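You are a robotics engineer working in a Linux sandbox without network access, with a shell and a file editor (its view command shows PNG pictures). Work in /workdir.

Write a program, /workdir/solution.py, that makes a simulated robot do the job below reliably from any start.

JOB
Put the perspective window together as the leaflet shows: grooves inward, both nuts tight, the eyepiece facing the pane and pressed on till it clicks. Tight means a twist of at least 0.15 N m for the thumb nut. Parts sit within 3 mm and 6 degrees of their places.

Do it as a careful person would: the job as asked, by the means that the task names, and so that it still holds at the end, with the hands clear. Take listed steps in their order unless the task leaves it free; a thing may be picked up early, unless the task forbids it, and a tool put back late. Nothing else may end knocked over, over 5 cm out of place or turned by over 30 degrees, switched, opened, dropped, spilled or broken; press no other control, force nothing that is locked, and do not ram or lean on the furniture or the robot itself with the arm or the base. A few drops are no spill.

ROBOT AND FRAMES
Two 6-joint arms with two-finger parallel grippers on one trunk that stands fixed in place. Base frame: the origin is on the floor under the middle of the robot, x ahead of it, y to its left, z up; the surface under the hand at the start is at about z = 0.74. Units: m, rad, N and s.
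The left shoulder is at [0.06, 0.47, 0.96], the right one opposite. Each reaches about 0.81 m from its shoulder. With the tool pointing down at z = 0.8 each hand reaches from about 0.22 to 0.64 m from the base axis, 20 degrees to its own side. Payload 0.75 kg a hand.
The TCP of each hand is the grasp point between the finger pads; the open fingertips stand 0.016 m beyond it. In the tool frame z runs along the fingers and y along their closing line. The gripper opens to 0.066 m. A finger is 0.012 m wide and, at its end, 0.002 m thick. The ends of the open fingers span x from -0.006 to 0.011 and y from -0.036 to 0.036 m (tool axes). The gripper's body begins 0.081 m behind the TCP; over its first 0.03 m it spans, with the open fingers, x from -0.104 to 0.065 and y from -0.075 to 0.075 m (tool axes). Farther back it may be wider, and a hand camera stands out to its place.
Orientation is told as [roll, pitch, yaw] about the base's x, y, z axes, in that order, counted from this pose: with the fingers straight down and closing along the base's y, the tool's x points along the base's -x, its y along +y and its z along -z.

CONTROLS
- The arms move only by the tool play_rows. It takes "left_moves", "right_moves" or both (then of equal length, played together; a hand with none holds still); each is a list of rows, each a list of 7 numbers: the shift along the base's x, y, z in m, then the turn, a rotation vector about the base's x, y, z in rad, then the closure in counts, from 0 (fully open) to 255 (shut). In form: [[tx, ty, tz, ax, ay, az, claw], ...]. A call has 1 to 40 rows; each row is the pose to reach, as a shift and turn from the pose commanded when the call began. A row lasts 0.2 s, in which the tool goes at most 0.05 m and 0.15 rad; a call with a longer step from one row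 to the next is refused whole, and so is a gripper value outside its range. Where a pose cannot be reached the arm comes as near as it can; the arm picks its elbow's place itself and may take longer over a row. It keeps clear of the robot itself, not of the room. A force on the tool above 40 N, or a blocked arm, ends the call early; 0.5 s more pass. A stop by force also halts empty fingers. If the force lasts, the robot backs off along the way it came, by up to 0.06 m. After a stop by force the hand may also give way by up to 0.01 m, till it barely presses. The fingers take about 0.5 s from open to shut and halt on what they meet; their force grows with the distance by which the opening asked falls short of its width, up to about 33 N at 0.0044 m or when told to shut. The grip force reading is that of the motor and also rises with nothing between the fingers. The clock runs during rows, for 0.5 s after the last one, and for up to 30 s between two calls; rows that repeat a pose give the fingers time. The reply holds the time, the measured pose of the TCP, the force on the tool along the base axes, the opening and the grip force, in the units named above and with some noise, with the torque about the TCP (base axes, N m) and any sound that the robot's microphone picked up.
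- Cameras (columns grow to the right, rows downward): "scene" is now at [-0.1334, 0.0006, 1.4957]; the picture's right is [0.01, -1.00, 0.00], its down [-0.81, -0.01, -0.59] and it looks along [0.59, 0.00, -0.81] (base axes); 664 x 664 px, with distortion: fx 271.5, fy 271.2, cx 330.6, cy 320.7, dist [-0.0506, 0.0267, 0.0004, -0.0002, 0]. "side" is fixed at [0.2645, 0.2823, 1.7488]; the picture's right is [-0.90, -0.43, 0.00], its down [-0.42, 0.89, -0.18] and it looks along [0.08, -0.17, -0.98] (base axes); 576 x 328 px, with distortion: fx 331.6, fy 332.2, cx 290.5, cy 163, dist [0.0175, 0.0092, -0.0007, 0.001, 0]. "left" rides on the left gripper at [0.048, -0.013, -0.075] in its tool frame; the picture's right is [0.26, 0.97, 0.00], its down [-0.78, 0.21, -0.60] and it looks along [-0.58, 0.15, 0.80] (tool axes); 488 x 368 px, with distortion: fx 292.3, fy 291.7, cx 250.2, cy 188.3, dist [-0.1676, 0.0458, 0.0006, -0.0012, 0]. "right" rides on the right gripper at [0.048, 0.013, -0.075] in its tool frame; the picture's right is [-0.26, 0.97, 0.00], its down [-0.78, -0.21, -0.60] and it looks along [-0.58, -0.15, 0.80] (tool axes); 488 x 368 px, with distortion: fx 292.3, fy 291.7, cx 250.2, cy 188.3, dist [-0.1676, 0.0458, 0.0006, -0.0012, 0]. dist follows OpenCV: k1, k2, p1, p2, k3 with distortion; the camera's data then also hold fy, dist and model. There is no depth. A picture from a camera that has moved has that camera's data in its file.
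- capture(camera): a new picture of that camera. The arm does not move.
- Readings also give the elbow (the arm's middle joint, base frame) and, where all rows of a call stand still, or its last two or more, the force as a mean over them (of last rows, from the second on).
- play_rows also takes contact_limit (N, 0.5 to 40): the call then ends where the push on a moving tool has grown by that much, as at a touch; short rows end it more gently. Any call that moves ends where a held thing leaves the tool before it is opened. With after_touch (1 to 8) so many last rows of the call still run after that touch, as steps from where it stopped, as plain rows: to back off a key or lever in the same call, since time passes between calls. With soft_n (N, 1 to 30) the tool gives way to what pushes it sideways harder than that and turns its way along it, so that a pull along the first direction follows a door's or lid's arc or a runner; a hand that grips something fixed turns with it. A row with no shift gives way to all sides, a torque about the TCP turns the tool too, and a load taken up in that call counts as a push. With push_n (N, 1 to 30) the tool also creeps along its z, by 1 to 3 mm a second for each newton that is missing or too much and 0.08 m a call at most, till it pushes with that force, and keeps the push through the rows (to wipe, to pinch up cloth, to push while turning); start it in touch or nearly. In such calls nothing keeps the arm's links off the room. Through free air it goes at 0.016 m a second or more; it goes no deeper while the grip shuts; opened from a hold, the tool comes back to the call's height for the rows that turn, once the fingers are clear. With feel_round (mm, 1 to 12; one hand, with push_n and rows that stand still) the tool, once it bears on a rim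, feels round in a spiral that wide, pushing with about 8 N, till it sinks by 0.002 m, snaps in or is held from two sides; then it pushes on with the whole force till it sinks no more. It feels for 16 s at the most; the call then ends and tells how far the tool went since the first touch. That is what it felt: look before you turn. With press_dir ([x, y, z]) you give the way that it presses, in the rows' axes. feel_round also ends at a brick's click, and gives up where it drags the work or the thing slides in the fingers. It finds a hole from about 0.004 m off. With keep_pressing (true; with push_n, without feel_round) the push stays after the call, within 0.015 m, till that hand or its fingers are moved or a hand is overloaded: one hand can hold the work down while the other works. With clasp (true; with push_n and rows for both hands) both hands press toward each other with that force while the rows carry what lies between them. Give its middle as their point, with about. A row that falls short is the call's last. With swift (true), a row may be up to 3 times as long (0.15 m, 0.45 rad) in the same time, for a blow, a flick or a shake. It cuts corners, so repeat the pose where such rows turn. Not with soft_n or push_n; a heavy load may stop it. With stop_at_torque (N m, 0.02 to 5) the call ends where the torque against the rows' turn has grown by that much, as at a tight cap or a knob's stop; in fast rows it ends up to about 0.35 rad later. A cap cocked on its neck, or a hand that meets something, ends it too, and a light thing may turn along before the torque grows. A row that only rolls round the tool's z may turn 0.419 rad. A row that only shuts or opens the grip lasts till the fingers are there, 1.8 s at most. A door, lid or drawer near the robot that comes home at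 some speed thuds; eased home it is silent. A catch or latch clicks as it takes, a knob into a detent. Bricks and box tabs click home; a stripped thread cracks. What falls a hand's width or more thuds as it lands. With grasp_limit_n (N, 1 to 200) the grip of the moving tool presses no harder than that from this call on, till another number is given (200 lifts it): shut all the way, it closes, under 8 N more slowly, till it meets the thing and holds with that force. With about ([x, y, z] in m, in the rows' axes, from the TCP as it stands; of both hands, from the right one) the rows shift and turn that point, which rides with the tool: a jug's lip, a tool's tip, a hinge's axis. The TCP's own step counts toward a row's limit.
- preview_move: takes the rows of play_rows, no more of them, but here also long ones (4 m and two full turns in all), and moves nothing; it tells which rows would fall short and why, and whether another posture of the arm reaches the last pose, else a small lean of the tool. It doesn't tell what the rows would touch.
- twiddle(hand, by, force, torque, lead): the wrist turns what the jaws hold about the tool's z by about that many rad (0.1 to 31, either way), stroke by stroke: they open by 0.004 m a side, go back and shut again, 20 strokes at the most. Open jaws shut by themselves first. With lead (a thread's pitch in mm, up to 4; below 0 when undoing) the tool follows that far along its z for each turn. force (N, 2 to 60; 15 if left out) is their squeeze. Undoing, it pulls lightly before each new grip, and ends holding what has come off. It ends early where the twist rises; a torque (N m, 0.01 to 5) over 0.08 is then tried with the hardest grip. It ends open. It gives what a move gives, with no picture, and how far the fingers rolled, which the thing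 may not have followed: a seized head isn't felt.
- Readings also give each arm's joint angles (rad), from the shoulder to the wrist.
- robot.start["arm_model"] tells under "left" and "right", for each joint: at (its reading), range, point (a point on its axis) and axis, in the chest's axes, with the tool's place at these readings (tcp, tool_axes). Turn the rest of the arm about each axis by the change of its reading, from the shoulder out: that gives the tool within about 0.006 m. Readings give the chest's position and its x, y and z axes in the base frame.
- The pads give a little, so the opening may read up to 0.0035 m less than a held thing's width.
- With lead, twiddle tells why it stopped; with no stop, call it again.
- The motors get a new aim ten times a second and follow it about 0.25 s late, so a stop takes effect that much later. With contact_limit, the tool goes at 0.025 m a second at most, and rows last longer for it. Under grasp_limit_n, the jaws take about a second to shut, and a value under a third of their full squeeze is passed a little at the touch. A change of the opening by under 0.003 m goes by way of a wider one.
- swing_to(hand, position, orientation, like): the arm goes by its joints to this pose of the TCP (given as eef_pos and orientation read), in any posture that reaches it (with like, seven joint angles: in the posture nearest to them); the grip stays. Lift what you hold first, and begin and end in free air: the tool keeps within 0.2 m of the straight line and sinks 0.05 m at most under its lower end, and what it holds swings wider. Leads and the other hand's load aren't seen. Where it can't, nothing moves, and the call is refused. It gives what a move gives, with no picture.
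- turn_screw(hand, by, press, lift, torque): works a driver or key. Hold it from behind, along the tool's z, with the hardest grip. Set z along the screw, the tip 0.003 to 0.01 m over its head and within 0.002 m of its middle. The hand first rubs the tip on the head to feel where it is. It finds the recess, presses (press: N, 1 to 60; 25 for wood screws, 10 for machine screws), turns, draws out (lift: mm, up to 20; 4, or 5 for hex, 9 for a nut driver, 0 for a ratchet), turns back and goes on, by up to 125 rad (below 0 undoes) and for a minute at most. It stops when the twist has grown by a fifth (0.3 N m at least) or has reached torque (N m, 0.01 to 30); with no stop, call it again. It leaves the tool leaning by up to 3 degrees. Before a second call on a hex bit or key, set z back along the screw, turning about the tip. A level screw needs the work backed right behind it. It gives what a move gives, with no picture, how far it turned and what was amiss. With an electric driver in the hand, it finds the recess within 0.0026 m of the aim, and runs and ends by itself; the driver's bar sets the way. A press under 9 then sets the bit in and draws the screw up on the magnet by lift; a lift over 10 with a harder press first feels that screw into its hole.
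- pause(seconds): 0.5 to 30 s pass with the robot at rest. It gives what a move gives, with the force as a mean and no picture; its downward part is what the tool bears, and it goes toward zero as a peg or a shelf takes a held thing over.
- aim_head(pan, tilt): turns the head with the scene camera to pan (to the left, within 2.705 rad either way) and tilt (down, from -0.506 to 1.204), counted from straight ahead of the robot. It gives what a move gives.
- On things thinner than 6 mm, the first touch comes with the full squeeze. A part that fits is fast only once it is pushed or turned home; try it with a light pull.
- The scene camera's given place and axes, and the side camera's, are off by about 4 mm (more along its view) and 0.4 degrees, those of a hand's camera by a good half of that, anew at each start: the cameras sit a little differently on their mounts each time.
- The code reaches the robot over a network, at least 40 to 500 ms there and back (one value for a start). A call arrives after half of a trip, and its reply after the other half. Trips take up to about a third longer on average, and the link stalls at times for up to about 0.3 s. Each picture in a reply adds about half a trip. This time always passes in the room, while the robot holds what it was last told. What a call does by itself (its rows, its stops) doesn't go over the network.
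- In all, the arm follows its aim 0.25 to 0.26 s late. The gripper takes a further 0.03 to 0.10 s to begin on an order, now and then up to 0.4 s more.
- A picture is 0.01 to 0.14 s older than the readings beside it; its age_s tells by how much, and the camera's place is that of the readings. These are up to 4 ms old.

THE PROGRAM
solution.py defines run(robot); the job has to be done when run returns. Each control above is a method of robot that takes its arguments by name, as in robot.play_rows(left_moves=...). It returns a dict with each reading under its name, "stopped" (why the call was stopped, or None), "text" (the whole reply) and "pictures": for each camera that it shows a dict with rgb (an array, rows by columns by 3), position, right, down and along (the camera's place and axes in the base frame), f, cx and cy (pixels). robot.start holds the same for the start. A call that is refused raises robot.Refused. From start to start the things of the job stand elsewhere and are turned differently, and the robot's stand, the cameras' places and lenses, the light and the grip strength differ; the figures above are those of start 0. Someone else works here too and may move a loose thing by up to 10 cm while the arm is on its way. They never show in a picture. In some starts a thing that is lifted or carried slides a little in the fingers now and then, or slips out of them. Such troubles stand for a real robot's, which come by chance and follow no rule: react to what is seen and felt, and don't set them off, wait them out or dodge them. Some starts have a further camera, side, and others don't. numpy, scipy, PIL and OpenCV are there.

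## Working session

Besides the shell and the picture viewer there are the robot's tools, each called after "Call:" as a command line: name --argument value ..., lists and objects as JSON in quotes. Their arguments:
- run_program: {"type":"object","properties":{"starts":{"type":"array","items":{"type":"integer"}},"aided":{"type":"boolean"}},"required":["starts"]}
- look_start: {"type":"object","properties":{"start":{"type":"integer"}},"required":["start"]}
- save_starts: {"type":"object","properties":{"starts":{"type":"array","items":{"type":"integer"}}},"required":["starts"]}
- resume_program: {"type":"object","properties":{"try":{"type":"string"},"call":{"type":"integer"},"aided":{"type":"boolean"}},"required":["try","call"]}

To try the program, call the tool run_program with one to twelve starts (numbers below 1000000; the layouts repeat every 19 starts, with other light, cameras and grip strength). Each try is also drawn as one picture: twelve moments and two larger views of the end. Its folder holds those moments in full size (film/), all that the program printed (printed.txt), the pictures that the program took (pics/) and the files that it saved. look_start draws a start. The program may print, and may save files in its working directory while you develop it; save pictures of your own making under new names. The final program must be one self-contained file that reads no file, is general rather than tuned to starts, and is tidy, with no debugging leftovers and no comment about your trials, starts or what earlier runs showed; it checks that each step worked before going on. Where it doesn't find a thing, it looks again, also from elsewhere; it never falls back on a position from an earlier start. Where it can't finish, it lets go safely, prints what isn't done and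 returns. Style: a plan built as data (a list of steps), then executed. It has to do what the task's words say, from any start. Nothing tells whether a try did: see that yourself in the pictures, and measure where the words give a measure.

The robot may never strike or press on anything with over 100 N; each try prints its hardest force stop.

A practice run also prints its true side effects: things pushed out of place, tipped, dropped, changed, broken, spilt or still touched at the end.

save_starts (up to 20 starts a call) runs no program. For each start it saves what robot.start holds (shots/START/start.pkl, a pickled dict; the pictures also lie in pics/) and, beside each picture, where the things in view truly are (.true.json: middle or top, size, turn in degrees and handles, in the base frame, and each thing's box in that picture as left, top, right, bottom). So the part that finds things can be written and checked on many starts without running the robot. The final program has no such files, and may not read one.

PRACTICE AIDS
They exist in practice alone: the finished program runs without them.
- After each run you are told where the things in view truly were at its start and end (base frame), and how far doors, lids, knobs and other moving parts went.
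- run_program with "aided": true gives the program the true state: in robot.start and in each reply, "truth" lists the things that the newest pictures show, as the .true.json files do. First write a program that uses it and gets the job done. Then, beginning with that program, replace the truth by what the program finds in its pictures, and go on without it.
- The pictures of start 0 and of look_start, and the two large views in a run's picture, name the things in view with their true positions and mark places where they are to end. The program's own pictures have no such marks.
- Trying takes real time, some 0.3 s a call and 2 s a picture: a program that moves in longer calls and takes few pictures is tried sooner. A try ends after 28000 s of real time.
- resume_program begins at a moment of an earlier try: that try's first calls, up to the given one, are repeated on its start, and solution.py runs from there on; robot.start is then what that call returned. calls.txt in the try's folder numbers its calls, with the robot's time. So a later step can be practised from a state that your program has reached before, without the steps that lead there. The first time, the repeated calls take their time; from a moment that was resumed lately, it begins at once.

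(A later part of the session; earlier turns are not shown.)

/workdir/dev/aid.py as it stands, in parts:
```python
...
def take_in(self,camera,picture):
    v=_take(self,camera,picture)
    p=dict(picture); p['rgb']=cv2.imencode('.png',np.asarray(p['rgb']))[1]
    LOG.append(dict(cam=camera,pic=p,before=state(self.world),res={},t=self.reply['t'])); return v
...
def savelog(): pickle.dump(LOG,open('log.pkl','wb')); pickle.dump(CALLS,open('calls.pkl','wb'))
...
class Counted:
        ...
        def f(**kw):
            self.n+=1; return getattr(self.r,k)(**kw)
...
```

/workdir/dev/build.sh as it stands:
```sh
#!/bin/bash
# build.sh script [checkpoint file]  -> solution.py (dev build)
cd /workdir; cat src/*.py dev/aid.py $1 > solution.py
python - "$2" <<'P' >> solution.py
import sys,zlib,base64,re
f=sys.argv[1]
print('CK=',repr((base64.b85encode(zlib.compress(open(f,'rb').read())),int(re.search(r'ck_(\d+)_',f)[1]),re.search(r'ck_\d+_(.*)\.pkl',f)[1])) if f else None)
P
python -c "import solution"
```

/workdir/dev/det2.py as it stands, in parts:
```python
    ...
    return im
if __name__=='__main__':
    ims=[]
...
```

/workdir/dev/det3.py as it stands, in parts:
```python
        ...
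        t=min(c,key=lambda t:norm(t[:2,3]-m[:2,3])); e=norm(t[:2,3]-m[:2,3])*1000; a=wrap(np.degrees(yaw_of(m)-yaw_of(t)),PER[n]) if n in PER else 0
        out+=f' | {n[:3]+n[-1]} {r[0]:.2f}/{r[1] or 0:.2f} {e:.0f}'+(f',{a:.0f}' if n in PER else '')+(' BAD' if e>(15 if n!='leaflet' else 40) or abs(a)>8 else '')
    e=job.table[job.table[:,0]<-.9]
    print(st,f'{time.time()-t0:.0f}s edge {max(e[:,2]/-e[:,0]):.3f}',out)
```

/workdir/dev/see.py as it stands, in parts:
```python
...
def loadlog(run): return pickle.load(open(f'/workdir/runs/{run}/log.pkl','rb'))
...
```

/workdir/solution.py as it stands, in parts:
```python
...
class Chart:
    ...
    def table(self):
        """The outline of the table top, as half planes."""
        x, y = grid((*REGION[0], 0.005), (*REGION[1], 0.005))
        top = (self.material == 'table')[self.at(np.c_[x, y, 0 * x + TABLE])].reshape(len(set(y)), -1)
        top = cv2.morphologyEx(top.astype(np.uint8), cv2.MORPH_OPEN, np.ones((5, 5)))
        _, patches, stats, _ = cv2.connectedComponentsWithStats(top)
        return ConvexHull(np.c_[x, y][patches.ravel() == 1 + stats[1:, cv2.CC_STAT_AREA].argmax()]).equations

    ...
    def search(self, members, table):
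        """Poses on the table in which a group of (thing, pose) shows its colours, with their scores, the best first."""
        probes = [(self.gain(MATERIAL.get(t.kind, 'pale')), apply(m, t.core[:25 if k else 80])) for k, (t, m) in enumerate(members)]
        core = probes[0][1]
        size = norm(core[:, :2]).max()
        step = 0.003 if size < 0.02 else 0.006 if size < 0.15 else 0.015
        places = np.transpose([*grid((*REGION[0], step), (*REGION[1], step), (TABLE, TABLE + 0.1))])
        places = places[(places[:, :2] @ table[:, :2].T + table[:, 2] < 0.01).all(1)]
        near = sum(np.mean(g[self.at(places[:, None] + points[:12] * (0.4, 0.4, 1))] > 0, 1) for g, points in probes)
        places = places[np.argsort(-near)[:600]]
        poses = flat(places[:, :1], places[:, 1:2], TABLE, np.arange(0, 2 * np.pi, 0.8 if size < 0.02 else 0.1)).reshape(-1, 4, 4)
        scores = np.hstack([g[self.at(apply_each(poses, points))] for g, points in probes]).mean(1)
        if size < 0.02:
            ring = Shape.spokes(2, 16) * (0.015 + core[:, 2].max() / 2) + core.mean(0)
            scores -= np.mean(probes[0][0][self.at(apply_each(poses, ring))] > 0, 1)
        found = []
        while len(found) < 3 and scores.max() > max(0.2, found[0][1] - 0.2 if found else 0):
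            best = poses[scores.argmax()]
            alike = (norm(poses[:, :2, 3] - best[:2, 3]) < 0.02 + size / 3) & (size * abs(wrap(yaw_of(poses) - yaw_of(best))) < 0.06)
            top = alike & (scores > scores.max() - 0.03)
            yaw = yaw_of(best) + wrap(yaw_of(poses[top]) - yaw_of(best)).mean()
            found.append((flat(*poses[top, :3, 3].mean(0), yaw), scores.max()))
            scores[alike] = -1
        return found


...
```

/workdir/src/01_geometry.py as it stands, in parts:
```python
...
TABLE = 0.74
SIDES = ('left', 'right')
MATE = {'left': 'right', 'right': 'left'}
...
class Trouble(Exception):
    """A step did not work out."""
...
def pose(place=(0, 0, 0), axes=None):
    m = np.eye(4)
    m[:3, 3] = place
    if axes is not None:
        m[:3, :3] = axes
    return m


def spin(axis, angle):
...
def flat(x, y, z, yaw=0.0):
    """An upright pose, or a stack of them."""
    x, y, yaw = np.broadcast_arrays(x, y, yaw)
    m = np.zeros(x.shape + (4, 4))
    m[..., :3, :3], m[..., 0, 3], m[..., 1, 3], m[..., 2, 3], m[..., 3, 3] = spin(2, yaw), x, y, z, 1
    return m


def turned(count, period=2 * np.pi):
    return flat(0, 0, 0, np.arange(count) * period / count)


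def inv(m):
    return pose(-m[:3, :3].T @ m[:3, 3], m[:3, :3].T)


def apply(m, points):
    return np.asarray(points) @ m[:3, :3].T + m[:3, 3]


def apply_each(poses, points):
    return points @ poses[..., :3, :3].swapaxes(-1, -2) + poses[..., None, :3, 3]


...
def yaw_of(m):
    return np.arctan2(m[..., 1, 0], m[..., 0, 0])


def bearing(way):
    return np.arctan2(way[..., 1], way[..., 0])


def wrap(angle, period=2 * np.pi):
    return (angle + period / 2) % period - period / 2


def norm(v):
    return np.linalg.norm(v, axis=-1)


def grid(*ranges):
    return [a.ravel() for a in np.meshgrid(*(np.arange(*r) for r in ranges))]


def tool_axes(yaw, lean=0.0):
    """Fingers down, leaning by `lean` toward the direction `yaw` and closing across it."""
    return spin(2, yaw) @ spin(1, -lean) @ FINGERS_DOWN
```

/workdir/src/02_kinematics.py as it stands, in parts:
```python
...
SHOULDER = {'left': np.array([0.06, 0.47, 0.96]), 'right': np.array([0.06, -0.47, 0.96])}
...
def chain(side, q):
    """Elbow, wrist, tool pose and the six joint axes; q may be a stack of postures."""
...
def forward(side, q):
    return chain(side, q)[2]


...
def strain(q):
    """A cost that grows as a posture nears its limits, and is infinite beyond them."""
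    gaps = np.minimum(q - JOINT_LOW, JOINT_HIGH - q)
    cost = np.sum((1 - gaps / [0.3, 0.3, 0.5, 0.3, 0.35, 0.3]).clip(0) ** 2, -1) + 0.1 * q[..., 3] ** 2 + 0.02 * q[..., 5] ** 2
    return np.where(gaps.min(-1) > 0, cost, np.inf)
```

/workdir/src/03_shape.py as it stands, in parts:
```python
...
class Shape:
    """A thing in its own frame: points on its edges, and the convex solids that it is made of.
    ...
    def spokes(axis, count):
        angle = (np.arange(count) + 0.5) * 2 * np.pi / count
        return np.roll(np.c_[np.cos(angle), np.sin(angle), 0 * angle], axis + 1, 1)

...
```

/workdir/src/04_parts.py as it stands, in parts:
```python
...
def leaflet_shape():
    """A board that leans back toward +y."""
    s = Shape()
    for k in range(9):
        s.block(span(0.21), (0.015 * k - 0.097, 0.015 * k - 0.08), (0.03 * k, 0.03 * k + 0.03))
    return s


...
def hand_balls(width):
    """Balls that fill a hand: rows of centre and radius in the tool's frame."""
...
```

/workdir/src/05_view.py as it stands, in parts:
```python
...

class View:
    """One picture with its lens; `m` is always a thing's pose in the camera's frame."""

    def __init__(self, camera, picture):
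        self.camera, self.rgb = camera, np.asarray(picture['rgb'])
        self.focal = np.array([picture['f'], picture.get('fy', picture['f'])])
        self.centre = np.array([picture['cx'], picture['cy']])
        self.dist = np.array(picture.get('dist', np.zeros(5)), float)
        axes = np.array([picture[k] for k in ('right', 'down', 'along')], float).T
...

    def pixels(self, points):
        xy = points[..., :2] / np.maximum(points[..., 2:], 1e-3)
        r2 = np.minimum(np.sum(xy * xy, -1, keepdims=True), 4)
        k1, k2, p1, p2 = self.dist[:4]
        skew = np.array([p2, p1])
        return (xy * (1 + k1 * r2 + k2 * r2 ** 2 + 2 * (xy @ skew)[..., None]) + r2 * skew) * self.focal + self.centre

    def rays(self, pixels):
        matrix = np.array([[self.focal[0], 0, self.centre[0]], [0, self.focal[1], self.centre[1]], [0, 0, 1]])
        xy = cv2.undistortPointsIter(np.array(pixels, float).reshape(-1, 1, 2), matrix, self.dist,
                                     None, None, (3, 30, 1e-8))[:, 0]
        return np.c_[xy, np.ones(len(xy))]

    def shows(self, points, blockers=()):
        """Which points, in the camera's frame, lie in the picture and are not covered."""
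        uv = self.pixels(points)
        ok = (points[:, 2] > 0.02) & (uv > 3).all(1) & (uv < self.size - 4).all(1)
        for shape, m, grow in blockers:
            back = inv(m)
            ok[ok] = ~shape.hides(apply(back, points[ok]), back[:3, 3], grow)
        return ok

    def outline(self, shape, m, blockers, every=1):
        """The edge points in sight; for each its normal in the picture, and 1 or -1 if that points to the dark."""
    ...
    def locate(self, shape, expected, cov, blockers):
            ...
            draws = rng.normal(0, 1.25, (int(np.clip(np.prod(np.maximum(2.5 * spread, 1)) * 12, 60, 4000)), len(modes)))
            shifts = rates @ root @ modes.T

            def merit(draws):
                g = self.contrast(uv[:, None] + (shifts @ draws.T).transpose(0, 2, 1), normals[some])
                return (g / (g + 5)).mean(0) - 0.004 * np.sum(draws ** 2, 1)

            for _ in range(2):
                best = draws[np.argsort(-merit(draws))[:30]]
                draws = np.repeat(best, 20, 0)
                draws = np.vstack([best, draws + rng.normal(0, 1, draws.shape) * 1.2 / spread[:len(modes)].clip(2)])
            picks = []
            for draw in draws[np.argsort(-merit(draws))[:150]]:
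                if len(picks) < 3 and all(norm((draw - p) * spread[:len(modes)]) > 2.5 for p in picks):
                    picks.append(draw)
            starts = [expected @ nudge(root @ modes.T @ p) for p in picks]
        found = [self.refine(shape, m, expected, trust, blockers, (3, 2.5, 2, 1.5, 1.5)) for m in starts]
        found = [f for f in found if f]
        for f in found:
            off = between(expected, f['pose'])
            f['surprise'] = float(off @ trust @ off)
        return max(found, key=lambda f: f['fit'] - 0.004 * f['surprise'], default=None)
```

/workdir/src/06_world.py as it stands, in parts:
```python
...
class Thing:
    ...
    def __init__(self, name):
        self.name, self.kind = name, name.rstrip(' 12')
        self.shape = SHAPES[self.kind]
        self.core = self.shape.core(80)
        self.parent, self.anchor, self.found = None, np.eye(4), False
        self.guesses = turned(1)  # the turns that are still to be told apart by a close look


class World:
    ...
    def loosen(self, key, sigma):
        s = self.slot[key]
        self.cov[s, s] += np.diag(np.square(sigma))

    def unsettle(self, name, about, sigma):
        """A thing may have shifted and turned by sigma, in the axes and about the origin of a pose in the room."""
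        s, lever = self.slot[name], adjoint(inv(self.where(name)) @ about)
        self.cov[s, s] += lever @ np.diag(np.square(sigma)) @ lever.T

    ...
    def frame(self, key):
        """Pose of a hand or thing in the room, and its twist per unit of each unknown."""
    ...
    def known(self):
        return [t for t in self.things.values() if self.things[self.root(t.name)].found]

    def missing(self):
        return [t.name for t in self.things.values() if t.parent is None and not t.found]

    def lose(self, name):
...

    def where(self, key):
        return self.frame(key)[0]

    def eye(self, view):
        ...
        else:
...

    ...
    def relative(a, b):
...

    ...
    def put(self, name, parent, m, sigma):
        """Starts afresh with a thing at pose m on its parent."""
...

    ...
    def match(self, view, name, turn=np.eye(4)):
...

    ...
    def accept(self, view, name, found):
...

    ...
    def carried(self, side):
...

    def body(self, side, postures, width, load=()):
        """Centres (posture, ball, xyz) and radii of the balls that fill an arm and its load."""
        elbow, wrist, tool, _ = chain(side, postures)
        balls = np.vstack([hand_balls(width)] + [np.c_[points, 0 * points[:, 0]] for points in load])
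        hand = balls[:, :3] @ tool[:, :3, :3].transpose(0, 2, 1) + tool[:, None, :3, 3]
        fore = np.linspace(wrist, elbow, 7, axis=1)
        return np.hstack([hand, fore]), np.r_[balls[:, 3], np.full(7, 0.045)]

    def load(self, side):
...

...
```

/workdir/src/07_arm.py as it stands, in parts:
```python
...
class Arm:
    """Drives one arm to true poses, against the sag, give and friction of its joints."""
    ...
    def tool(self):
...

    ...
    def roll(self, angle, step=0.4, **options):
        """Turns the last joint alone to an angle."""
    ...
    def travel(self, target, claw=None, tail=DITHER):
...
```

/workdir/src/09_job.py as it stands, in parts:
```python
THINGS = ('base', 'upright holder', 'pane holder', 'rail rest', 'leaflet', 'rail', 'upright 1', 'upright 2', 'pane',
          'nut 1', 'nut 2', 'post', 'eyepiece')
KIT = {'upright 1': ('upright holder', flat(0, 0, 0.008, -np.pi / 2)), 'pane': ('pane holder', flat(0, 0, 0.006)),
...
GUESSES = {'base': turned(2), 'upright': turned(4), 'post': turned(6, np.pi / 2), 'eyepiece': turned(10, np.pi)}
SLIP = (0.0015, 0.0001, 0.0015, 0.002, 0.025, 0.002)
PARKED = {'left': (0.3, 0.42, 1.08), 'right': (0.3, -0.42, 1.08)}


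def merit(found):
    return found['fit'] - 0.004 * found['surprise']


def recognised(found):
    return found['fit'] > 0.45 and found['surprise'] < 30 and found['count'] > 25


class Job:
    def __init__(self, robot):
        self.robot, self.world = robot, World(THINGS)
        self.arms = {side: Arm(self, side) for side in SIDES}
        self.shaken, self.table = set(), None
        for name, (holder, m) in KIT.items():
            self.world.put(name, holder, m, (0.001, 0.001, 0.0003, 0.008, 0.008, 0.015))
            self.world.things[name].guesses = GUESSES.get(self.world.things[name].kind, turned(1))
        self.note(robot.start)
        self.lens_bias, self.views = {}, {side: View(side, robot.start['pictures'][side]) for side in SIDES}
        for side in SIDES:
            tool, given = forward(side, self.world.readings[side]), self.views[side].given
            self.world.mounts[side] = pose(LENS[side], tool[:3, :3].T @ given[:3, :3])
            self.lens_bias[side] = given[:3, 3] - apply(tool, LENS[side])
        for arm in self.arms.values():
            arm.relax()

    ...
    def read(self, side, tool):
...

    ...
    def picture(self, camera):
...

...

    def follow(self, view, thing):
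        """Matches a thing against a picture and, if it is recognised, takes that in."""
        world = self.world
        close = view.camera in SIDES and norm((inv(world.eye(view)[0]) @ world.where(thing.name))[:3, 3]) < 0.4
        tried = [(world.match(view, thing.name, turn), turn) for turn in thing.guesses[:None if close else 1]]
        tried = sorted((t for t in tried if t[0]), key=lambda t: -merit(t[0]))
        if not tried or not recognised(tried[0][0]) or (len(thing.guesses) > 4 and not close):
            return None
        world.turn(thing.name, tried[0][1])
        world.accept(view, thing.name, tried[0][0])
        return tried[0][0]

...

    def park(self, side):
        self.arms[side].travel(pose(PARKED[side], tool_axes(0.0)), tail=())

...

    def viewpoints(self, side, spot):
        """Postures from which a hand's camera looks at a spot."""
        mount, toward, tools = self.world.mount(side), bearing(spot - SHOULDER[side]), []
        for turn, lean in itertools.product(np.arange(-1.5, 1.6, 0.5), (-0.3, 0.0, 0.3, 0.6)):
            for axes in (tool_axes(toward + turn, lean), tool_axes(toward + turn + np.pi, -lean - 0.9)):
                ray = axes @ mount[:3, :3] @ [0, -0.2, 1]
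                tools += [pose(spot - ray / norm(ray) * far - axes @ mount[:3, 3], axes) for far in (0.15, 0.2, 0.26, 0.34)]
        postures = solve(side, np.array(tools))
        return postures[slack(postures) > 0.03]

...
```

```bash
cd /workdir && python - <<'E'
p='src/05_view.py'; s=open(p).read()
a=s.index('    def pixels'); b=s.index('    def rays')
s=s[:a]+'''    def pixels(self, points):
        depth = np.maximum(points[..., 2], 1e-3)
        x, y = points[..., 0] / depth, points[..., 1] / depth
        r2 = np.minimum(x * x + y * y, 4)
        k1, k2, p1, p2 = self.dist[:4]
        scale = 1 + r2 * (k1 + k2 * r2) + 2 * (p2 * x + p1 * y)
        return np.stack([(x * scale + p2 * r2) * self.focal[0] + self.centre[0],
                         (y * scale + p1 * r2) * self.focal[1] + self.centre[1]], -1)

'''+s[s.index('    def shows'):]
s=s.replace('''class View:''','''def merit(found):
    return found['fit'] - 0.004 * found['surprise']


def recognised(found):
    return found['fit'] > 0.45 and found['surprise'] < 30 and found['count'] > 25


class View:''').replace("key=lambda f: f['fit'] - 0.004 * f['surprise']","key=merit").replace("def merit(draws)","def rating(draws)").replace("-merit(draws)","-rating(draws)")
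open(p,'w').write(s)
p='src/06_world.py'; s=open(p).read()
s=s.replace("        self.guesses = turned(1)  # the turns that are still to be told apart by a close look\n","        self.vague = False  # found by its colour, with its turn still unknown\n")
s=s.replace("hand = balls[:, :3] @ tool[:, :3, :3].transpose(0, 2, 1) + tool[:, None, :3, 3]","hand = apply_each(tool, balls[:, :3])")
open(p,'w').write(s)
E
cat > src/08_search.py <<'E'
# ---------------------------------------------------------------- finding things by their colours

# Log red and blue against green, and log brightness, all counted from the table's.
PALETTE = {'table': [(0, 0, 0.15), (0, 0, -0.15), (0.04, 0, -0.35), (0.08, -0.02, -0.55)],
           'pale': [(0.25, -0.16, 0), (0.36, -0.2, 0.2), (0.4, -0.27, -0.05), (0.45, -0.35, -0.35),
                    (0.47, -0.52, -0.55), (0.55, -0.6, -0.9)],
           'red': [(0.52, -0.2, -0.1), (0.58, -0.25, -0.35), (0.66, -0.3, -0.65), (0.75, -0.35, -1.0)],
           'brass': [(0.12, -0.35, 0.55), (0.27, -0.6, 0.3), (0.28, -0.65, -0.2), (0.38, -0.9, 0),
                     (0.45, -1.1, -0.5), (0.5, -1.0, -0.9)],
           'dark': [(0.2, 0.05, -0.85), (0.35, 0.08, -1.1), (0.3, 0.08, -1.5), (0.5, 0.05, -1.6)],
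           'glass': [(0.1, 0.1, -0.05), (0.17, 0.1, -0.35), (0.28, 0.05, -0.3)],
           'white': [(0.16, 0.1, 0.7), (0.18, 0.08, 0.4)]}
MATERIAL = {'base': 'red', 'rail': 'red', 'nut': 'brass', 'eyepiece': 'dark', 'pane': 'glass'}
REGION = ((0.12, 0.9), (-0.75, 0.75))
SMALL = 0.02


def inset(outline, points):
    """How far points lie inside an outline of half planes."""
    return -(points[..., :2] @ outline[:, :2].T + outline[:, 2]).max(-1)


class Chart:
    """A picture sorted into materials. What is accounted for gets covered up."""

    def __init__(self, view, eye):
        self.view, self.back = view, inv(eye)
        logs = np.log(cv2.GaussianBlur(view.rgb.astype(np.float32), (0, 0), 0.6) + 8)
        tones = np.dstack([logs[..., 0] - logs[..., 1], logs[..., 2] - logs[..., 1], logs.mean(2)])
        self.open = np.pad(np.ones(np.subtract(tones.shape[:2], 2), np.uint8), 1)
        at = self.at(np.transpose(grid((0.3, 0.7, 0.006), (-0.55, 0.55, 0.006), (TABLE, 1))))
        samples = tones[at][self.open[at] > 0]
        samples = samples[(samples[:, 0] < -0.06) & (samples[:, 2] > 4)]
        self.reliable = len(samples) > 100
        scale = np.float32([1 / 0.055, 1 / 0.1, 1 / 0.25])
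        tones = (tones - (np.median(samples, 0) if self.reliable else 0)) * scale
        apart = [np.min([cv2.transform((tones - np.float32(shade) * scale) ** 2, np.ones((1, 3))) for shade in shades], 0)
                 for shades in PALETTE.values()]
        nearest = np.argmin(apart + [np.full_like(apart[0], 12)], 0)
        self.shows = {material: nearest == k for k, material in enumerate(PALETTE)}

    def at(self, points):
        uv = np.clip(self.view.pixels(apply(self.back, points)) + 0.5, 0, self.view.size - 1).astype(int)
        return uv[..., 1], uv[..., 0]

    def cover(self, points, margin):
        """Covers the convex hull of some points."""
        points = apply(self.back, points)
        points = points[points[:, 2] > 0.02]
        if len(points) > 2:
            hull = cv2.convexHull(np.clip(self.view.pixels(points), -3000, 3000).round().astype(np.int32))
            cv2.fillConvexPoly(self.open, hull, 0)
            cv2.polylines(self.open, [hull], True, 0, 1 + int(2 * margin * self.view.focal[0] / points[:, 2].mean()))

    def patch(self, material, within=None):
        """The convex hull of the largest patch of a material, as if it lay in the table's plane."""
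        points = np.transpose(grid((*REGION[0], 0.004), (*REGION[1], 0.004), (TABLE, 1)))
        shown = self.shows[material][self.at(points)] & (within is None or inset(within, points) > 0.02)
        shown = shown.reshape(len(set(points[:, 1])), -1).astype(np.uint8)
        count, patches, stats, _ = cv2.connectedComponentsWithStats(cv2.morphologyEx(shown, cv2.MORPH_OPEN, np.ones((3, 3))))
        if count < 2:
            raise Trouble('nothing %s is in sight' % material)
        return ConvexHull(points[patches.ravel() == 1 + stats[1:, cv2.CC_STAT_AREA].argmax(), :2])

    def leaflet(self, table):
        """The leaflet stands on the long near side of the white patch."""
        hull = self.patch('white', table)
        corners = hull.points[hull.vertices]
        sides = np.roll(corners, -1, 0) - corners
        along = sides[np.argmax(-sides[:, 1] - 2 * abs(sides[:, 0]))]
        local = corners @ spin(2, bearing(along))[:2, :2]
        foot = local[local[:, 1] < local[:, 1].min() + 0.03]
        return flat(0, 0, TABLE, bearing(along)) @ pose(((foot[:, 0].min() + foot[:, 0].max()) / 2, foot[:, 1].min(), 0))

    def bare(self, points):
        """Of the points in plain sight, the share that shows the bare table."""
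        at = self.at(points)
        return np.sum(self.open[at] * self.shows['table'][at]) / max(self.open[at].sum(), len(points) / 2)

    def gain(self, things):
        right = np.any([self.shows[MATERIAL.get(t.kind, 'pale')] for t in things], 0)
        return np.select([right, self.shows['table']], [1, -1], -0.2).astype(np.float32) * self.open

    def search(self, group, table):
        """Poses on the table in which a group of (thing, pose) shows its colours, with their scores, the best first."""
        probes = [(self.gain([t for t, _ in group]), apply(group[0][1], group[0][0].core))]
        probes += [(self.gain([t]), apply(m, t.core[:40])) for t, m in group[1:]]
        core = probes[0][1]
        size = norm(core[:, :2]).max()
        ring = Shape.spokes(2, 16) * (size + 0.006 + core[:, 2].max() / 2) + core.mean(0)

        def score(poses):
            fill = np.hstack([gain[self.at(apply_each(poses, points))] for gain, points in probes]).mean(1)
            return fill - np.mean(probes[0][0][self.at(apply_each(poses, ring))] > 0, 1)

        step, swing = (0.004, 1.57) if size < SMALL else (0.009, 0.2)
        places = np.transpose(grid((*REGION[0], step), (*REGION[1], step), (TABLE, 1)))
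        places = places[inset(table, places) > -0.012]
        near = sum(np.sum(gain[self.at(places[:, None] + points[:10] * (0.5, 0.5, 1))] > 0, 1) for gain, points in probes)
        places = places[np.argsort(-near)[:300]]
        poses = flat(places[:, :1], places[:, 1:2], TABLE, np.arange(0, 6.25, swing)).reshape(-1, 4, 4)
        scores, found = score(poses), []
        x, y, yaw = grid(*[(-1, 1.1, 1 / 3)] * 3)
        while len(found) < 4 and scores.max() > max([0.1] + [s - 0.3 for _, s in found]):
            best = poses[scores.argmax()]
            scores[(norm(poses[:, :2, 3] - best[:2, 3]) < 0.02 + size / 3) & (size * abs(wrap(yaw_of(poses) - yaw_of(best))) < 0.06)] = -1
            fine = score(best @ flat(x * step, y * step, 0, yaw * min(swing, 0.2)))
            top = fine > fine.max() - 0.03
            found.append((best @ flat(x[top].mean() * step, y[top].mean() * step, 0, yaw[top].mean() * min(swing, 0.2)), fine.max()))
        return found


E
python - <<'E'
p='/workdir/src/04_parts.py'; s=open(p).read()
s=s.replace('"""A board that leans back toward +y."""','"""A board that leans back from its foot toward +y."""').replace("(0.015 * k - 0.097, 0.015 * k - 0.08)","(0.015 * k, 0.015 * k + 0.02)")
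open(p,'w').write(s)
p='/workdir/src/09_job.py'; s=open(p).read()
s=s[:s.index('def merit')]+s[s.index('class Job'):]
s=s.replace("THINGS = ('base', 'upright holder', 'pane holder', 'rail rest', 'leaflet',","THINGS = ('leaflet', 'base', 'upright holder', 'pane holder', 'rail rest',")
s=s.replace("            self.world.things[name].guesses = GUESSES.get(self.world.things[name].kind, turned(1))\n","")
s=s.replace("self.shaken, self.table = set(), None","self.shaken, self.table, self.fitted = set(), None, {}")
a=s.index('    def follow('); b=s.index('    def park(')
s=s[:a]+'''    def follow(self, view, thing, closely=False):
        """Matches a thing against a picture and takes that in. A close look also tries its other turns."""
        world, turns = self.world, GUESSES.get(thing.kind, turned(1))[:None if closely else 1]
        if thing.vague and not closely:
            return None
        if closely and thing.parent is None:
            world.loosen(thing.name, (0.002, 0.002, 0, 0, 0, 0.1 if len(turns) > 4 else 0.01))
        tried = [(world.match(view, thing.name, turn), turn, 0.03 * (k == 0)) for k, turn in enumerate(turns)]
        found, turn, _ = max(tried, key=lambda t: merit(t[0]) + t[2] if t[0] else -1)
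        if not found or not recognised(found):
            return None
        thing.vague = False
        world.turn(thing.name, turn)
        world.accept(view, thing.name, found)
        return found

    def chart(self, view):
        chart = Chart(view, self.world.eye(view)[0])
        for side in SIDES:
            balls, own = hand_balls(self.world.widths[side]), side == view.camera
            points = balls[:, None, :3] + balls[:, None, 3:] * np.vstack([np.eye(3), -np.eye(3)])
            parts = np.where(balls[:, 2] < -0.07, 0, np.sign(balls[:, 1]))
            for part in (1, -1) if own else (1, -1, 0):
                chart.cover(apply(self.world.where(side), points[parts == part].reshape(-1, 3)), 0.002 if own else 0.02)
            elbow, wrist = chain(side, self.arms[side].joints)[:2]
            for a, b in () if own else ((SHOULDER[side], elbow), (elbow, wrist), (wrist, self.arms[side].tool[:3, 3])):
                chart.cover(np.linspace(a, b, 8)[:None if b is elbow or b is wrist else 4], 0.06)
        return chart

    def gone(self, chart, thing):
        """Whether the bare table shows where a thing should be."""
        world = self.world
        if thing.parent in SIDES or thing.kind in ('pane', 'leaflet'):
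            return False
        m, jac = world.relative(world.eye(chart.view), world.frame(thing.name))
        blur = np.sqrt(np.trace((jac @ world.cov @ jac.T)[:3, :3]) / 2) + norm(m[:3, 3]) / chart.view.focal[0]
        return chart.bare(apply(world.where(thing.name), thing.core)) > 0.15 + 3 * blur / np.median(np.ptp(thing.core, axis=0))

    def find(self, chart, name):
        """Searches a picture for a missing thing with what rides on it."""
        world, view, thing = self.world, chart.view, self.world.things[name]
        group = [(t, inv(world.where(name)) @ world.where(t.name)) for t in world.things.values() if t is thing or t.parent == name]
        options, sigma = [], (0.005, 0.005, 0.0002, 0.002, 0.002, 0.06)
        for m, score in chart.search(sorted(group, key=lambda member: member[0] is not thing), self.table):
            world.put(name, None, m, sigma)
            found = world.match(view, name)
            options.append((score + (merit(found) if found else 0), m))
        world.lose(name)
        score, m = max(options, key=lambda option: option[0], default=(0, None))
        if score > 0.7:
            world.put(name, None, m, sigma)
            thing.vague = thing.kind in ('post', 'eyepiece')
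            self.follow(view, thing)
        return [round(float(o[0]), 2) for o in options]

    def search(self, chart):
        world, covered = self.world, set()
        if self.table is None:
            self.table = chart.patch('table').equations
            world.put('leaflet', None, chart.leaflet(self.table), np.zeros(6))
        for name in world.missing():
            chart.back = inv(world.eye(chart.view)[0])
            for thing in set(world.known()) - covered:
                covered.add(thing)
                for box in thing.shape.boxes:
                    chart.cover(apply(world.where(thing.name), list(itertools.product(*zip(*box)))), 0.003)
            self.find(chart, name)

    def look(self, camera, closely=None, view=None):
        """Takes a picture, follows the known things in it and searches it for the missing ones.

        Gives the matches of those that were recognised.
        """
        world, view = self.world, view or self.picture(camera)
        while self.shaken:
            side = self.shaken.pop()
            for thing in world.carried(side):
                world.unsettle(thing.name, world.where(side), SLIP)
        seen = {t.name: self.follow(view, t, t.name == closely) for t in world.known() if t.kind != 'leaflet'}
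        chart, complete = self.chart(view), not world.missing()
        gone = [t.name for t in world.known() if chart.reliable and self.gone(chart, t)]
        for name in gone:
            if world.things[name].parent not in gone:
                world.lose(name)
        if gone and complete:
            raise Trouble('the %s is not where it was' % gone[0])
        if chart.reliable:
            self.search(chart)
        return {name: found for name, found in seen.items() if found}

    def survey(self):
        """Looks over the table from the head, then from the hands, till nothing is missing."""
        for side in SIDES:
            self.park(side)
        self.look('scene')
        for (x, y), turn in LOOKOUTS:
            if not self.world.missing():
                return
            side, spot = 'left' if y > 0 else 'right', np.array([x, y, TABLE])
            postures = self.viewpoints(side, spot, (0.3, 0.36), [turn])
            postures = postures[forward(side, postures)[:, 2, 3] > TABLE + 0.2]
            if len(postures):
                self.park(MATE[side])
                self.arms[side].travel(forward(side, postures[strain(postures).argmin()]), tail=(0, 0))
                self.look(side)
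        if self.world.missing():
            raise Trouble('cannot find the ' + ' and the '.join(self.world.missing()))

'''+s[b:]
s=s.replace('''    def viewpoints(self, side, spot):''','''    def viewpoints(self, side, spot, distances=(0.15, 0.2, 0.26, 0.34), turns=np.arange(-1.5, 1.6, 0.5)):''').replace("itertools.product(np.arange(-1.5, 1.6, 0.5), (-0.3","itertools.product(turns, (-0.3").replace("for far in (0.15, 0.2, 0.26, 0.34)]","for far in distances]")
s=s.replace('''        self.arms[side].travel(pose(PARKED[side], tool_axes(0.0)), tail=())''','''        if norm(self.arms[side].tool[:3, 3] - PARKED[side]) > 0.06:
            self.arms[side].travel(pose(PARKED[side], tool_axes(0.0)), tail=())''')
s=s.replace("PARKED = {","LOOKOUTS = [(spot, turn) for turn in (0.0, 0.8, -0.8) for spot in\n            ((0.52, 0.36), (0.52, 0.08), (0.32, 0.15), (0.33, 0.45), (0.56, -0.12), (0.34, -0.1), (0.5, -0.4))]\nPARKED = {")
open(p,'w').write(s)
E
cat > dev/x15.py <<'E'
def run(robot):
  try:
    job=Job(Counted(robot)); w=job.world
    for s in SIDES: job.park(s)
    job.picture('scene')
    for (x,y),turn in LOOKOUTS[:7]:
        side,spot='left' if y>0 else 'right',np.array([x,y,TABLE])
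        P=job.viewpoints(side,spot,(.3,.36),[turn]); P=P[forward(side,P)[:,2,3]>TABLE+.2]
        job.park(MATE[side]); job.arms[side].travel(forward(side,P[strain(P).argmin()]),tail=(0,0)); job.picture(side)
  finally:
    savelog(); pickle.dump({k:v for k,v in robot.start.items() if k!='truth'},open('start.pkl','wb'))
E
dev/build.sh dev/x15.py
```

```text
(no output)
```

Call:
run_program --starts '[1,3,9,11,14,17]' --aided true

```text
start 1: the program ran to its end; ended at 31 s after 20 calls; force stops 0; side effects: none; picture: runs/026_start1/film.png
truly, at the start (base frame, m): window base middle [0.484, -0.031, 0.751], turned 68.0 degrees; grooved upright middle [0.513, 0.292, 0.825], turned 174.0 degrees; grooved upright middle [0.507, 0.238, 0.825], turned 174.0 degrees; grid pane middle [0.429, -0.33, 0.805], turned -101.0 degrees; top rail middle [0.29, -0.38, 0.759], turned -74.0 degrees; sight post middle [0.543, 0.358, 0.769], turned 42.0 degrees; thumb nut middle [0.281, -0.034, 0.747], turned 148.0 degrees; thumb nut middle [0.33, 0.323, 0.747], turned 114.0 degrees; eyepiece middle [0.324, 0.14, 0.76], turned -144.0 degrees; pane holder middle [0.429, -0.33, 0.753], turned -101.0 degrees; rail rest middle [0.29, -0.38, 0.747], turned -74.0 degrees; upright holder middle [0.507, 0.238, 0.751], turned -96.0 degrees
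truly, at the end (base frame, m): window base middle [0.484, -0.031, 0.751], turned 68.0 degrees; grooved upright middle [0.513, 0.292, 0.825], turned 174.0 degrees; grooved upright middle [0.507, 0.238, 0.825], turned 174.0 degrees; grid pane middle [0.429, -0.33, 0.805], turned -101.0 degrees; top rail middle [0.29, -0.38, 0.759], turned -74.0 degrees; sight post middle [0.543, 0.358, 0.769], turned 42.0 degrees; thumb nut middle [0.281, -0.034, 0.747], turned 148.0 degrees; thumb nut middle [0.33, 0.323, 0.747], turned 114.0 degrees; eyepiece middle [0.324, 0.14, 0.76], turned -144.0 degrees; pane holder middle [0.429, -0.33, 0.753], turned -101.0 degrees; rail rest middle [0.29, -0.38, 0.747], turned -74.0 degrees; upright holder middle [0.507, 0.238, 0.751], turned -96.0 degrees

start 3: the program ran to its end; ended at 30 s after 20 calls; force stops 0; side effects: none; picture: runs/026_start3/film.png
truly, at the start (base frame, m): window base middle [0.444, 0.099, 0.751], turned -83.0 degrees; grooved upright middle [0.505, 0.446, 0.825], turned 176.0 degrees; grooved upright middle [0.501, 0.391, 0.825], turned 176.0 degrees; grid pane middle [0.614, -0.251, 0.805], turned -94.0 degrees; top rail middle [0.487, -0.264, 0.759], turned -119.0 degrees; sight post middle [0.655, 0.352, 0.769], turned 84.0 degrees; thumb nut middle [0.529, 0.506, 0.747], turned 53.0 degrees; thumb nut middle [0.591, 0.153, 0.747], turned -68.0 degrees; eyepiece middle [0.436, -0.131, 0.76], turned -25.0 degrees; upright holder middle [0.501, 0.391, 0.751], turned -94.0 degrees; rail rest middle [0.487, -0.264, 0.747], turned -119.0 degrees; pane holder middle [0.614, -0.251, 0.753], turned -94.0 degrees
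truly, at the end (base frame, m): window base middle [0.444, 0.099, 0.751], turned -83.0 degrees; grooved upright middle [0.505, 0.446, 0.825], turned 176.0 degrees; grooved upright middle [0.501, 0.391, 0.825], turned 176.0 degrees; grid pane middle [0.614, -0.251, 0.805], turned -94.0 degrees; top rail middle [0.487, -0.264, 0.759], turned -119.0 degrees; sight post middle [0.655, 0.352, 0.769], turned 84.0 degrees; thumb nut middle [0.529, 0.506, 0.747], turned 53.0 degrees; thumb nut middle [0.591, 0.153, 0.747], turned -68.0 degrees; eyepiece middle [0.436, -0.131, 0.76], turned -25.0 degrees; rail rest middle [0.487, -0.264, 0.747], turned -119.0 degrees; pane holder middle [0.614, -0.251, 0.753], turned -94.0 degrees; upright holder middle [0.501, 0.391, 0.751], turned -94.0 degrees

start 9: the program ran to its end; ended at 25 s after 20 calls; force stops 0; side effects: none; picture: runs/026_start9/film.png
truly, at the start (base frame, m): window base middle [0.489, -0.027, 0.751], turned -79.0 degrees; grooved upright middle [0.534, 0.387, 0.825], turned 172.0 degrees; grooved upright middle [0.526, 0.332, 0.825], turned 172.0 degrees; grid pane middle [0.465, -0.303, 0.805], turned -85.0 degrees; top rail middle [0.344, -0.288, 0.759], turned -70.0 degrees; sight post middle [0.348, 0.462, 0.769], turned -31.0 degrees; thumb nut middle [0.43, 0.366, 0.747], turned -68.0 degrees; thumb nut middle [0.333, 0.131, 0.747], turned 13.0 degrees; eyepiece middle [0.585, -0.229, 0.76], turned 115.0 degrees; rail rest middle [0.344, -0.288, 0.747], turned -70.0 degrees; pane holder middle [0.465, -0.303, 0.753], turned -85.0 degrees; upright holder middle [0.526, 0.332, 0.751], turned -98.0 degrees; leaflet middle [0.732, -0.04, 0.873], turned -90.0 degrees
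truly, at the end (base frame, m): window base middle [0.489, -0.027, 0.751], turned -79.0 degrees; grooved upright middle [0.534, 0.387, 0.825], turned 172.0 degrees; grooved upright middle [0.526, 0.332, 0.825], turned 172.0 degrees; grid pane middle [0.465, -0.303, 0.805], turned -85.0 degrees; top rail middle [0.344, -0.288, 0.759], turned -70.0 degrees; sight post middle [0.348, 0.462, 0.769], turned -31.0 degrees; thumb nut middle [0.43, 0.366, 0.747], turned -68.0 degrees; thumb nut middle [0.333, 0.131, 0.747], turned 13.0 degrees; eyepiece middle [0.585, -0.229, 0.76], turned 115.0 degrees; pane holder middle [0.465, -0.303, 0.753], turned -85.0 degrees; rail rest middle [0.344, -0.288, 0.747], turned -70.0 degrees; upright holder middle [0.526, 0.332, 0.751], turned -98.0 degrees; leaflet middle [0.732, -0.04, 0.873], turned -90.0 degrees

start 11: the program ran to its end; ended at 32 s after 20 calls; force stops 0; side effects: none; picture: runs/026_start11/film.png
truly, at the start (base frame, m): window base middle [0.446, -0.016, 0.751], turned -179.0 degrees; grooved upright middle [0.358, 0.271, 0.825], turned -167.0 degrees; grooved upright middle [0.37, 0.217, 0.825], turned -167.0 degrees; grid pane middle [0.43, -0.39, 0.805], turned -110.0 degrees; top rail middle [0.318, -0.346, 0.759], turned -97.0 degrees; sight post middle [0.627, 0.277, 0.769], turned -163.0 degrees; thumb nut middle [0.47, 0.321, 0.747], turned 121.0 degrees; thumb nut middle [0.51, 0.141, 0.747], turned -28.0 degrees; eyepiece middle [0.507, -0.146, 0.76], turned 90.0 degrees; upright holder middle [0.37, 0.217, 0.751], turned -77.0 degrees; rail rest middle [0.318, -0.346, 0.747], turned -97.0 degrees
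truly, at the end (base frame, m): window base middle [0.446, -0.016, 0.751], turned -179.0 degrees; grooved upright middle [0.358, 0.271, 0.825], turned -167.0 degrees; grooved upright middle [0.37, 0.217, 0.825], turned -167.0 degrees; grid pane middle [0.43, -0.39, 0.805], turned -110.0 degrees; top rail middle [0.318, -0.346, 0.759], turned -97.0 degrees; sight post middle [0.627, 0.277, 0.769], turned -163.0 degrees; thumb nut middle [0.47, 0.321, 0.747], turned 121.0 degrees; thumb nut middle [0.51, 0.141, 0.747], turned -28.0 degrees; eyepiece middle [0.507, -0.146, 0.76], turned 90.0 degrees; pane holder middle [0.43, -0.39, 0.753], turned -110.0 degrees; rail rest middle [0.318, -0.346, 0.747], turned -97.0 degrees; leaflet middle [0.724, -0.1, 0.873], turned -102.0 degrees; upright holder middle [0.37, 0.217, 0.751], turned -77.0 degrees

start 14: the program ran to its end; ended at 28 s after 20 calls; force stops 0; side effects: none; picture: runs/026_start14/film.png
truly, at the start (base frame, m): window base middle [0.466, -0.087, 0.751], turned 68.0 degrees; grooved upright middle [0.512, 0.353, 0.825], turned -155.0 degrees; grooved upright middle [0.535, 0.303, 0.825], turned -155.0 degrees; grid pane middle [0.463, -0.387, 0.805], turned -98.0 degrees; top rail middle [0.343, -0.384, 0.759], turned -63.0 degrees; sight post middle [0.46, 0.143, 0.769], turned -1.0 degrees; thumb nut middle [0.354, 0.133, 0.747], turned 145.0 degrees; thumb nut middle [0.502, 0.161, 0.747], turned -121.0 degrees; eyepiece middle [0.269, -0.096, 0.76], turned -126.0 degrees; rail rest middle [0.343, -0.384, 0.747], turned -63.0 degrees; pane holder middle [0.463, -0.387, 0.753], turned -98.0 degrees; upright holder middle [0.535, 0.303, 0.751], turned -65.0 degrees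; leaflet middle [0.732, 0.028, 0.873], turned -92.0 degrees
truly, at the end (base frame, m): window base middle [0.466, -0.087, 0.751], turned 68.0 degrees; grooved upright middle [0.512, 0.353, 0.825], turned -155.0 degrees; grooved upright middle [0.535, 0.303, 0.825], turned -155.0 degrees; grid pane middle [0.463, -0.387, 0.805], turned -98.0 degrees; top rail middle [0.343, -0.384, 0.759], turned -63.0 degrees; sight post middle [0.46, 0.143, 0.769], turned -1.0 degrees; thumb nut middle [0.354, 0.133, 0.747], turned 145.0 degrees; thumb nut middle [0.502, 0.161, 0.747], turned -121.0 degrees; eyepiece middle [0.269, -0.096, 0.76], turned -126.0 degrees; pane holder middle [0.463, -0.387, 0.753], turned -98.0 degrees; rail rest middle [0.343, -0.384, 0.747], turned -63.0 degrees; upright holder middle [0.535, 0.303, 0.751], turned -65.0 degrees

start 17: the program ran to its end; ended at 26 s after 20 calls; force stops 0; side effects: none; picture: runs/026_start17/film.png
truly, at the start (base frame, m): window base middle [0.491, -0.102, 0.751], turned -78.0 degrees; grooved upright middle [0.526, 0.249, 0.825], turned 164.0 degrees; grooved upright middle [0.511, 0.196, 0.825], turned 164.0 degrees; grid pane middle [0.503, -0.494, 0.805], turned -90.0 degrees; top rail middle [0.318, -0.421, 0.759], turned -55.0 degrees; sight post middle [0.392, 0.29, 0.769], turned 178.0 degrees; thumb nut middle [0.411, 0.168, 0.747], turned -117.0 degrees; thumb nut middle [0.361, -0.13, 0.747], turned 7.0 degrees; eyepiece middle [0.356, -0.008, 0.76], turned 161.0 degrees; rail rest middle [0.318, -0.421, 0.747], turned -55.0 degrees; upright holder middle [0.511, 0.196, 0.751], turned -106.0 degrees
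truly, at the end (base frame, m): window base middle [0.491, -0.102, 0.751], turned -78.0 degrees; grooved upright middle [0.526, 0.249, 0.825], turned 164.0 degrees; grooved upright middle [0.511, 0.196, 0.825], turned 164.0 degrees; grid pane middle [0.503, -0.494, 0.805], turned -90.0 degrees; top rail middle [0.318, -0.421, 0.759], turned -55.0 degrees; sight post middle [0.392, 0.29, 0.769], turned 178.0 degrees; thumb nut middle [0.411, 0.168, 0.747], turned -117.0 degrees; thumb nut middle [0.361, -0.13, 0.747], turned 7.0 degrees; eyepiece middle [0.356, -0.008, 0.76], turned 161.0 degrees; pane holder middle [0.503, -0.494, 0.753], turned -90.0 degrees; rail rest middle [0.318, -0.421, 0.747], turned -55.0 degrees; upright holder middle [0.511, 0.196, 0.751], turned -106.0 degrees
```

```bash
cd /workdir && cat > dev/det4.py <<'E'
from dev.det2 import *
from dev.see import loadlog
Arm.relax=lambda s:None
PER={'base':360,'upright holder':360,'pane holder':180,'rail rest':180,'leaflet':360}
_find=Job.find; RES={}
def find(self,ch,n): RES[n]=_find(self,ch,n); RES['ch']=ch
Job.find=find
def report(w,tr,names):
    out=''
    for n in names:
        if not w.things[n].found: out+=f' | {n[:3]+n[-1]} NONE {RES.get(n) or ""}' if RES.get(n) else ''; continue
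        c=[m for k,m in tr.items() if k.rstrip(' 12')==n.rstrip(' 12')]; m=w.where(n)
        if n=='leaflet': m=m@pose((0,.0965,0))
        if not c: out+=f' | {n} ? {RES.get(n)}'; continue
        t=min(c,key=lambda t:norm(t[:2,3]-m[:2,3])); e=norm(t[:2,3]-m[:2,3])*1000; a=wrap(np.degrees(yaw_of(m)-yaw_of(t)),PER[n]) if n in PER else 0
        out+=f' | {n[:3]+n[-1]} {sorted(RES.get(n,[]))[::-1][:2]} {e:.0f}'+(f',{a:.0f}' if n in PER else '')+(' BAD' if e>25 or abs(a)>8 else '')
    return out
def feed(job,e):
    p=dict(e['pic']); p['rgb']=cv2.imdecode(p['rgb'],1)
    for o in SIDES: job.read(o,forward(o,e['before']['rd'][o]))
    return job.take_in(e['cam'],p)
if __name__=='__main__':
  for st in map(int,sys.argv[1:]):
    tr=load(st)[2]; L=loadlog(f'026_start{st}')
    class R: start=pickle.load(open(f'runs/026_start{st}/start.pkl','rb'))
    t0=time.time(); job=Job(R); w=job.world; RES.clear(); names=w.missing()
    job.look('scene',view=feed(job,L[0])); print(st,f'{time.time()-t0:.0f}s',report(w,tr,names),w.missing())
    for k,e in enumerate(L[1:]):
        RES.clear(); names=['nut 1','nut 2','post','eyepiece']+[['upright holder'],['base'],[],[],['base'],['rail rest'],['pane holder']][k]
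        import copy; keep=copy.deepcopy((w.x,w.cov,{n:(t.found,t.anchor,t.vague) for n,t in w.things.items()}))
        for n in names: w.lose(n)
        t0=time.time(); seen=job.look(e['cam'],view=feed(job,e)); print('    ',k,e['cam'][0],f'{time.time()-t0:.0f}s',report(w,tr,names),'LOST',[n for n in w.missing() if n not in names])
        w.x,w.cov=keep[:2]
        for n,v in keep[2].items(): t=w.things[n]; t.found,t.anchor,t.vague=v
E
(python dev/det4.py 1 3 9 > /tmp/a.txt 2>&1 & python dev/det4.py 11 14 17 > /tmp/b.txt 2>&1; wait; cat /tmp/a.txt /tmp/b.txt | sed 's/ LOST \[\]//')
```

```text
1 8s  | leaflet ? None | base [1.69, 1.58] 1,-0 | uprr [1.73, 1.35] 1,0 | panr [1.64, 1.62] 2,-0 | rait [1.54, 1.49] 2,0 | nut1 [1.94, 1.89] 1 | nut2 [1.9] 1 | post [1.52] 7 | eyee [1.43] 4 []
     0 l 3s  | post [1.35] 33 BAD | eyee NONE [0.47, 0.34] | uprr [1.27, 1.04] 33,-1 BAD
     1 l 4s  | base [1.25, 1.22] 3,-0
     2 l 3s  | nut1 [1.77] 1 | eyee [1.04, 0.9] 2
     3 l 1s  | post [1.43] 2 | eyee [1.12] 9
     4 r 3s  | base [1.18, 1.01] 6,-1
     5 r 2s  | eyee [0.95] 293 BAD
     6 r 2s  | eyee NONE [0.28, 0.16] | panr [1.57, 1.56] 4,-2
3 6s  | leaflet ? None | base [1.73, 1.63] 11,0 | uprr [1.65, 1.02] 12,1 | panr [1.6, 1.5] 16,-1 | rait [1.4, 1.33] 14,-1 | nut1 [1.7, 1.64] 13 | nut2 [1.65] 12 | post [1.46] 12 | eyee [0.96] 18 []
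     0 l 2s  | post [1.54, 1.47] 2 | uprr [1.61, 1.58] 8,179 BAD
     1 l 3s  | nut1 [1.71] 14 | post [1.25] 17 | eyee NONE [0.52] | base [1.57, 1.33] 13,0
     2 l 1s  | post NONE [0.45, 0.6, 0.3, 0.31] | eyee [1.36] 12
     3 l 2s  | nut1 [1.69] 11 | post NONE [0.59, 0.47, 0.43, 0.42] | eyee [1.1] 629 BAD
     4 r 2s  | post [1.08, 1.01] 407 BAD | eyee [1.1, 0.83] 10
     5 r 3s  | nut1 NONE [0.68] | nut2 NONE [0.68] | post [0.8, 0.62] 496 BAD | eyee [1.24] 190 BAD | rait [1.36, 1.2] 15,-0
     6 r 5s  | post [1.2, 1.12] 692 BAD | eyee NONE [0.61, 0.55, 0.54] | panr NONE [0.6, 0.7, 0.46, 0.5]
9 7s  | leat [] 4,0 | base [1.77, 1.66] 5,1 | uprr [1.69, 0.96] 6,0 | panr [1.65, 1.64] 5,1 | rait [1.3, 1.24] 5,0 | nut1 [1.85, 1.84] 6 | nut2 [1.86] 5 | post [1.32] 5 | eyee [1.25] 9 []
     0 l 3s  | post [1.27, 1.21] 242 BAD | uprr [1.52, 1.44] 12,23 BAD
     1 l 3s  | base [1.56, 1.2] 8,0
     2 l 2s  | nut1 [1.87, 1.83] 8 | nut2 [1.82] 7
     3 l 1s  | nut1 [1.9] 9 | post [1.13] 9
     4 r 3s  | eyee [1.18] 5 | base [1.18, 1.01] 5,1
     5 r 3s  | rait [1.45, 1.41] 3,-0
     6 r 2s  | post [0.79, 0.52] 802 BAD | eyee NONE [0.34] | panr [1.67, 1.64] 4,0
11 6s  | leaflet ? None | base [1.78, 1.63] 6,0 | uprr [1.79, 1.06] 4,0 | pane holder ? [1.08, 1.71, 1.03, 1.0] | rait [1.5, 1.46] 7,1 | nut1 [1.64] 4 | post [1.65] 2 | eyee [1.26] 8 ['nut 2']
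     0 l 2s  | nut1 [1.98] 7 | post [1.69, 1.18] 9 | eyee [1.19, 1.04] 761 BAD
     1 l 4s  | nut1 [1.84, 1.74] 5 | nut2 [1.75] 6 | post [1.28] 8 | base [1.23, 1.03] 7,1
     2 l 3s  | nut1 [1.83] 3 | nut2 [1.4] 4 | eyee [0.88, 0.87] 395 BAD
     3 l 2s  | post [1.24, 0.95] 11 | eyee [1.28] 837 BAD
     4 r 2s  | eyee [1.69] 9 | base [0.98] 8,1
     5 r 2s  | nut1 [1.9] 4 | post NONE [0.47] | eyee [0.95, 0.92] 285 BAD
     6 r 2s  | eyee [0.85] 312 BAD | pane holder ? [1.5, 1.55, 0.82]
14 7s  | leat [] 11,-0 | base [1.73, 1.65] 10,-0 | uprr [1.8, 0.98] 6,1 | panr [1.64, 1.62] 13,1 | rait [1.69, 1.67] 11,1 | nut1 [1.84, 1.48] 8 | nut2 [1.5] 7 | post [1.36] 3 | eyee [1.22] 6 []
     0 l 2s  | nut1 NONE [0.55] | nut2 NONE [0.55] | post [1.84] 10 | uprr [1.57, 1.3] 9,3
     1 l 3s  | nut1 [1.82] 7 | post [1.69] 6 | eyee [0.83] 11 | base [0.98, 0.76] 13,-179 BAD
     2 l 2s  | nut1 [1.82] 7 | nut2 [0.81] 14 | post [1.56] 2 | eyee [0.91, 0.74] 226 BAD
     3 l 1s 
     4 r 3s  | base [1.31, 1.06] 9,1
     5 r 3s  | nut1 [1.84] 8 | nut2 [1.47] 8 | post [1.74] 8 | eyee [1.04, 1.0] 57 BAD
     6 r 5s  | post NONE [0.29] | eyee NONE [0.25, 0.16] | panr [1.8, 1.74] 18,1
17 8s  | leaflet ? None | base [1.67, 1.55] 11,0 | uprr [1.74, 0.97] 10,-0 | pane holder ? [1.68, 1.65, 0.96, 0.79] | rait [1.65, 1.64] 13,-1 | nut1 [1.84, 1.69] 11 | nut2 [1.66] 10 | post [1.66] 8 | eyee [1.08] 15 []
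     0 l 2s  | nut1 [1.83] 9 | post [1.14] 170 BAD
     1 l 3s  | nut1 [1.97] 9 | eyee [1.19] 9 | base [1.16, 0.67] 9,0
     2 l 3s  | nut1 [1.69, 1.53] 8 | nut2 [1.52] 11 | post [1.82] 9 | eyee [1.19, 0.95] 9
     3 l 1s  | eyee [1.08, 1.01] 367 BAD
     4 r 3s  | eyee NONE [0.51] | base [1.59, 1.48] 9,2
     5 r 4s  | nut1 [1.79, 1.79] 6 | nut2 [1.78] 8 | eyee [1.65, 1.17] 8
     6 r 2s  | pane holder ? [1.44, 1.43, 0.44]
```

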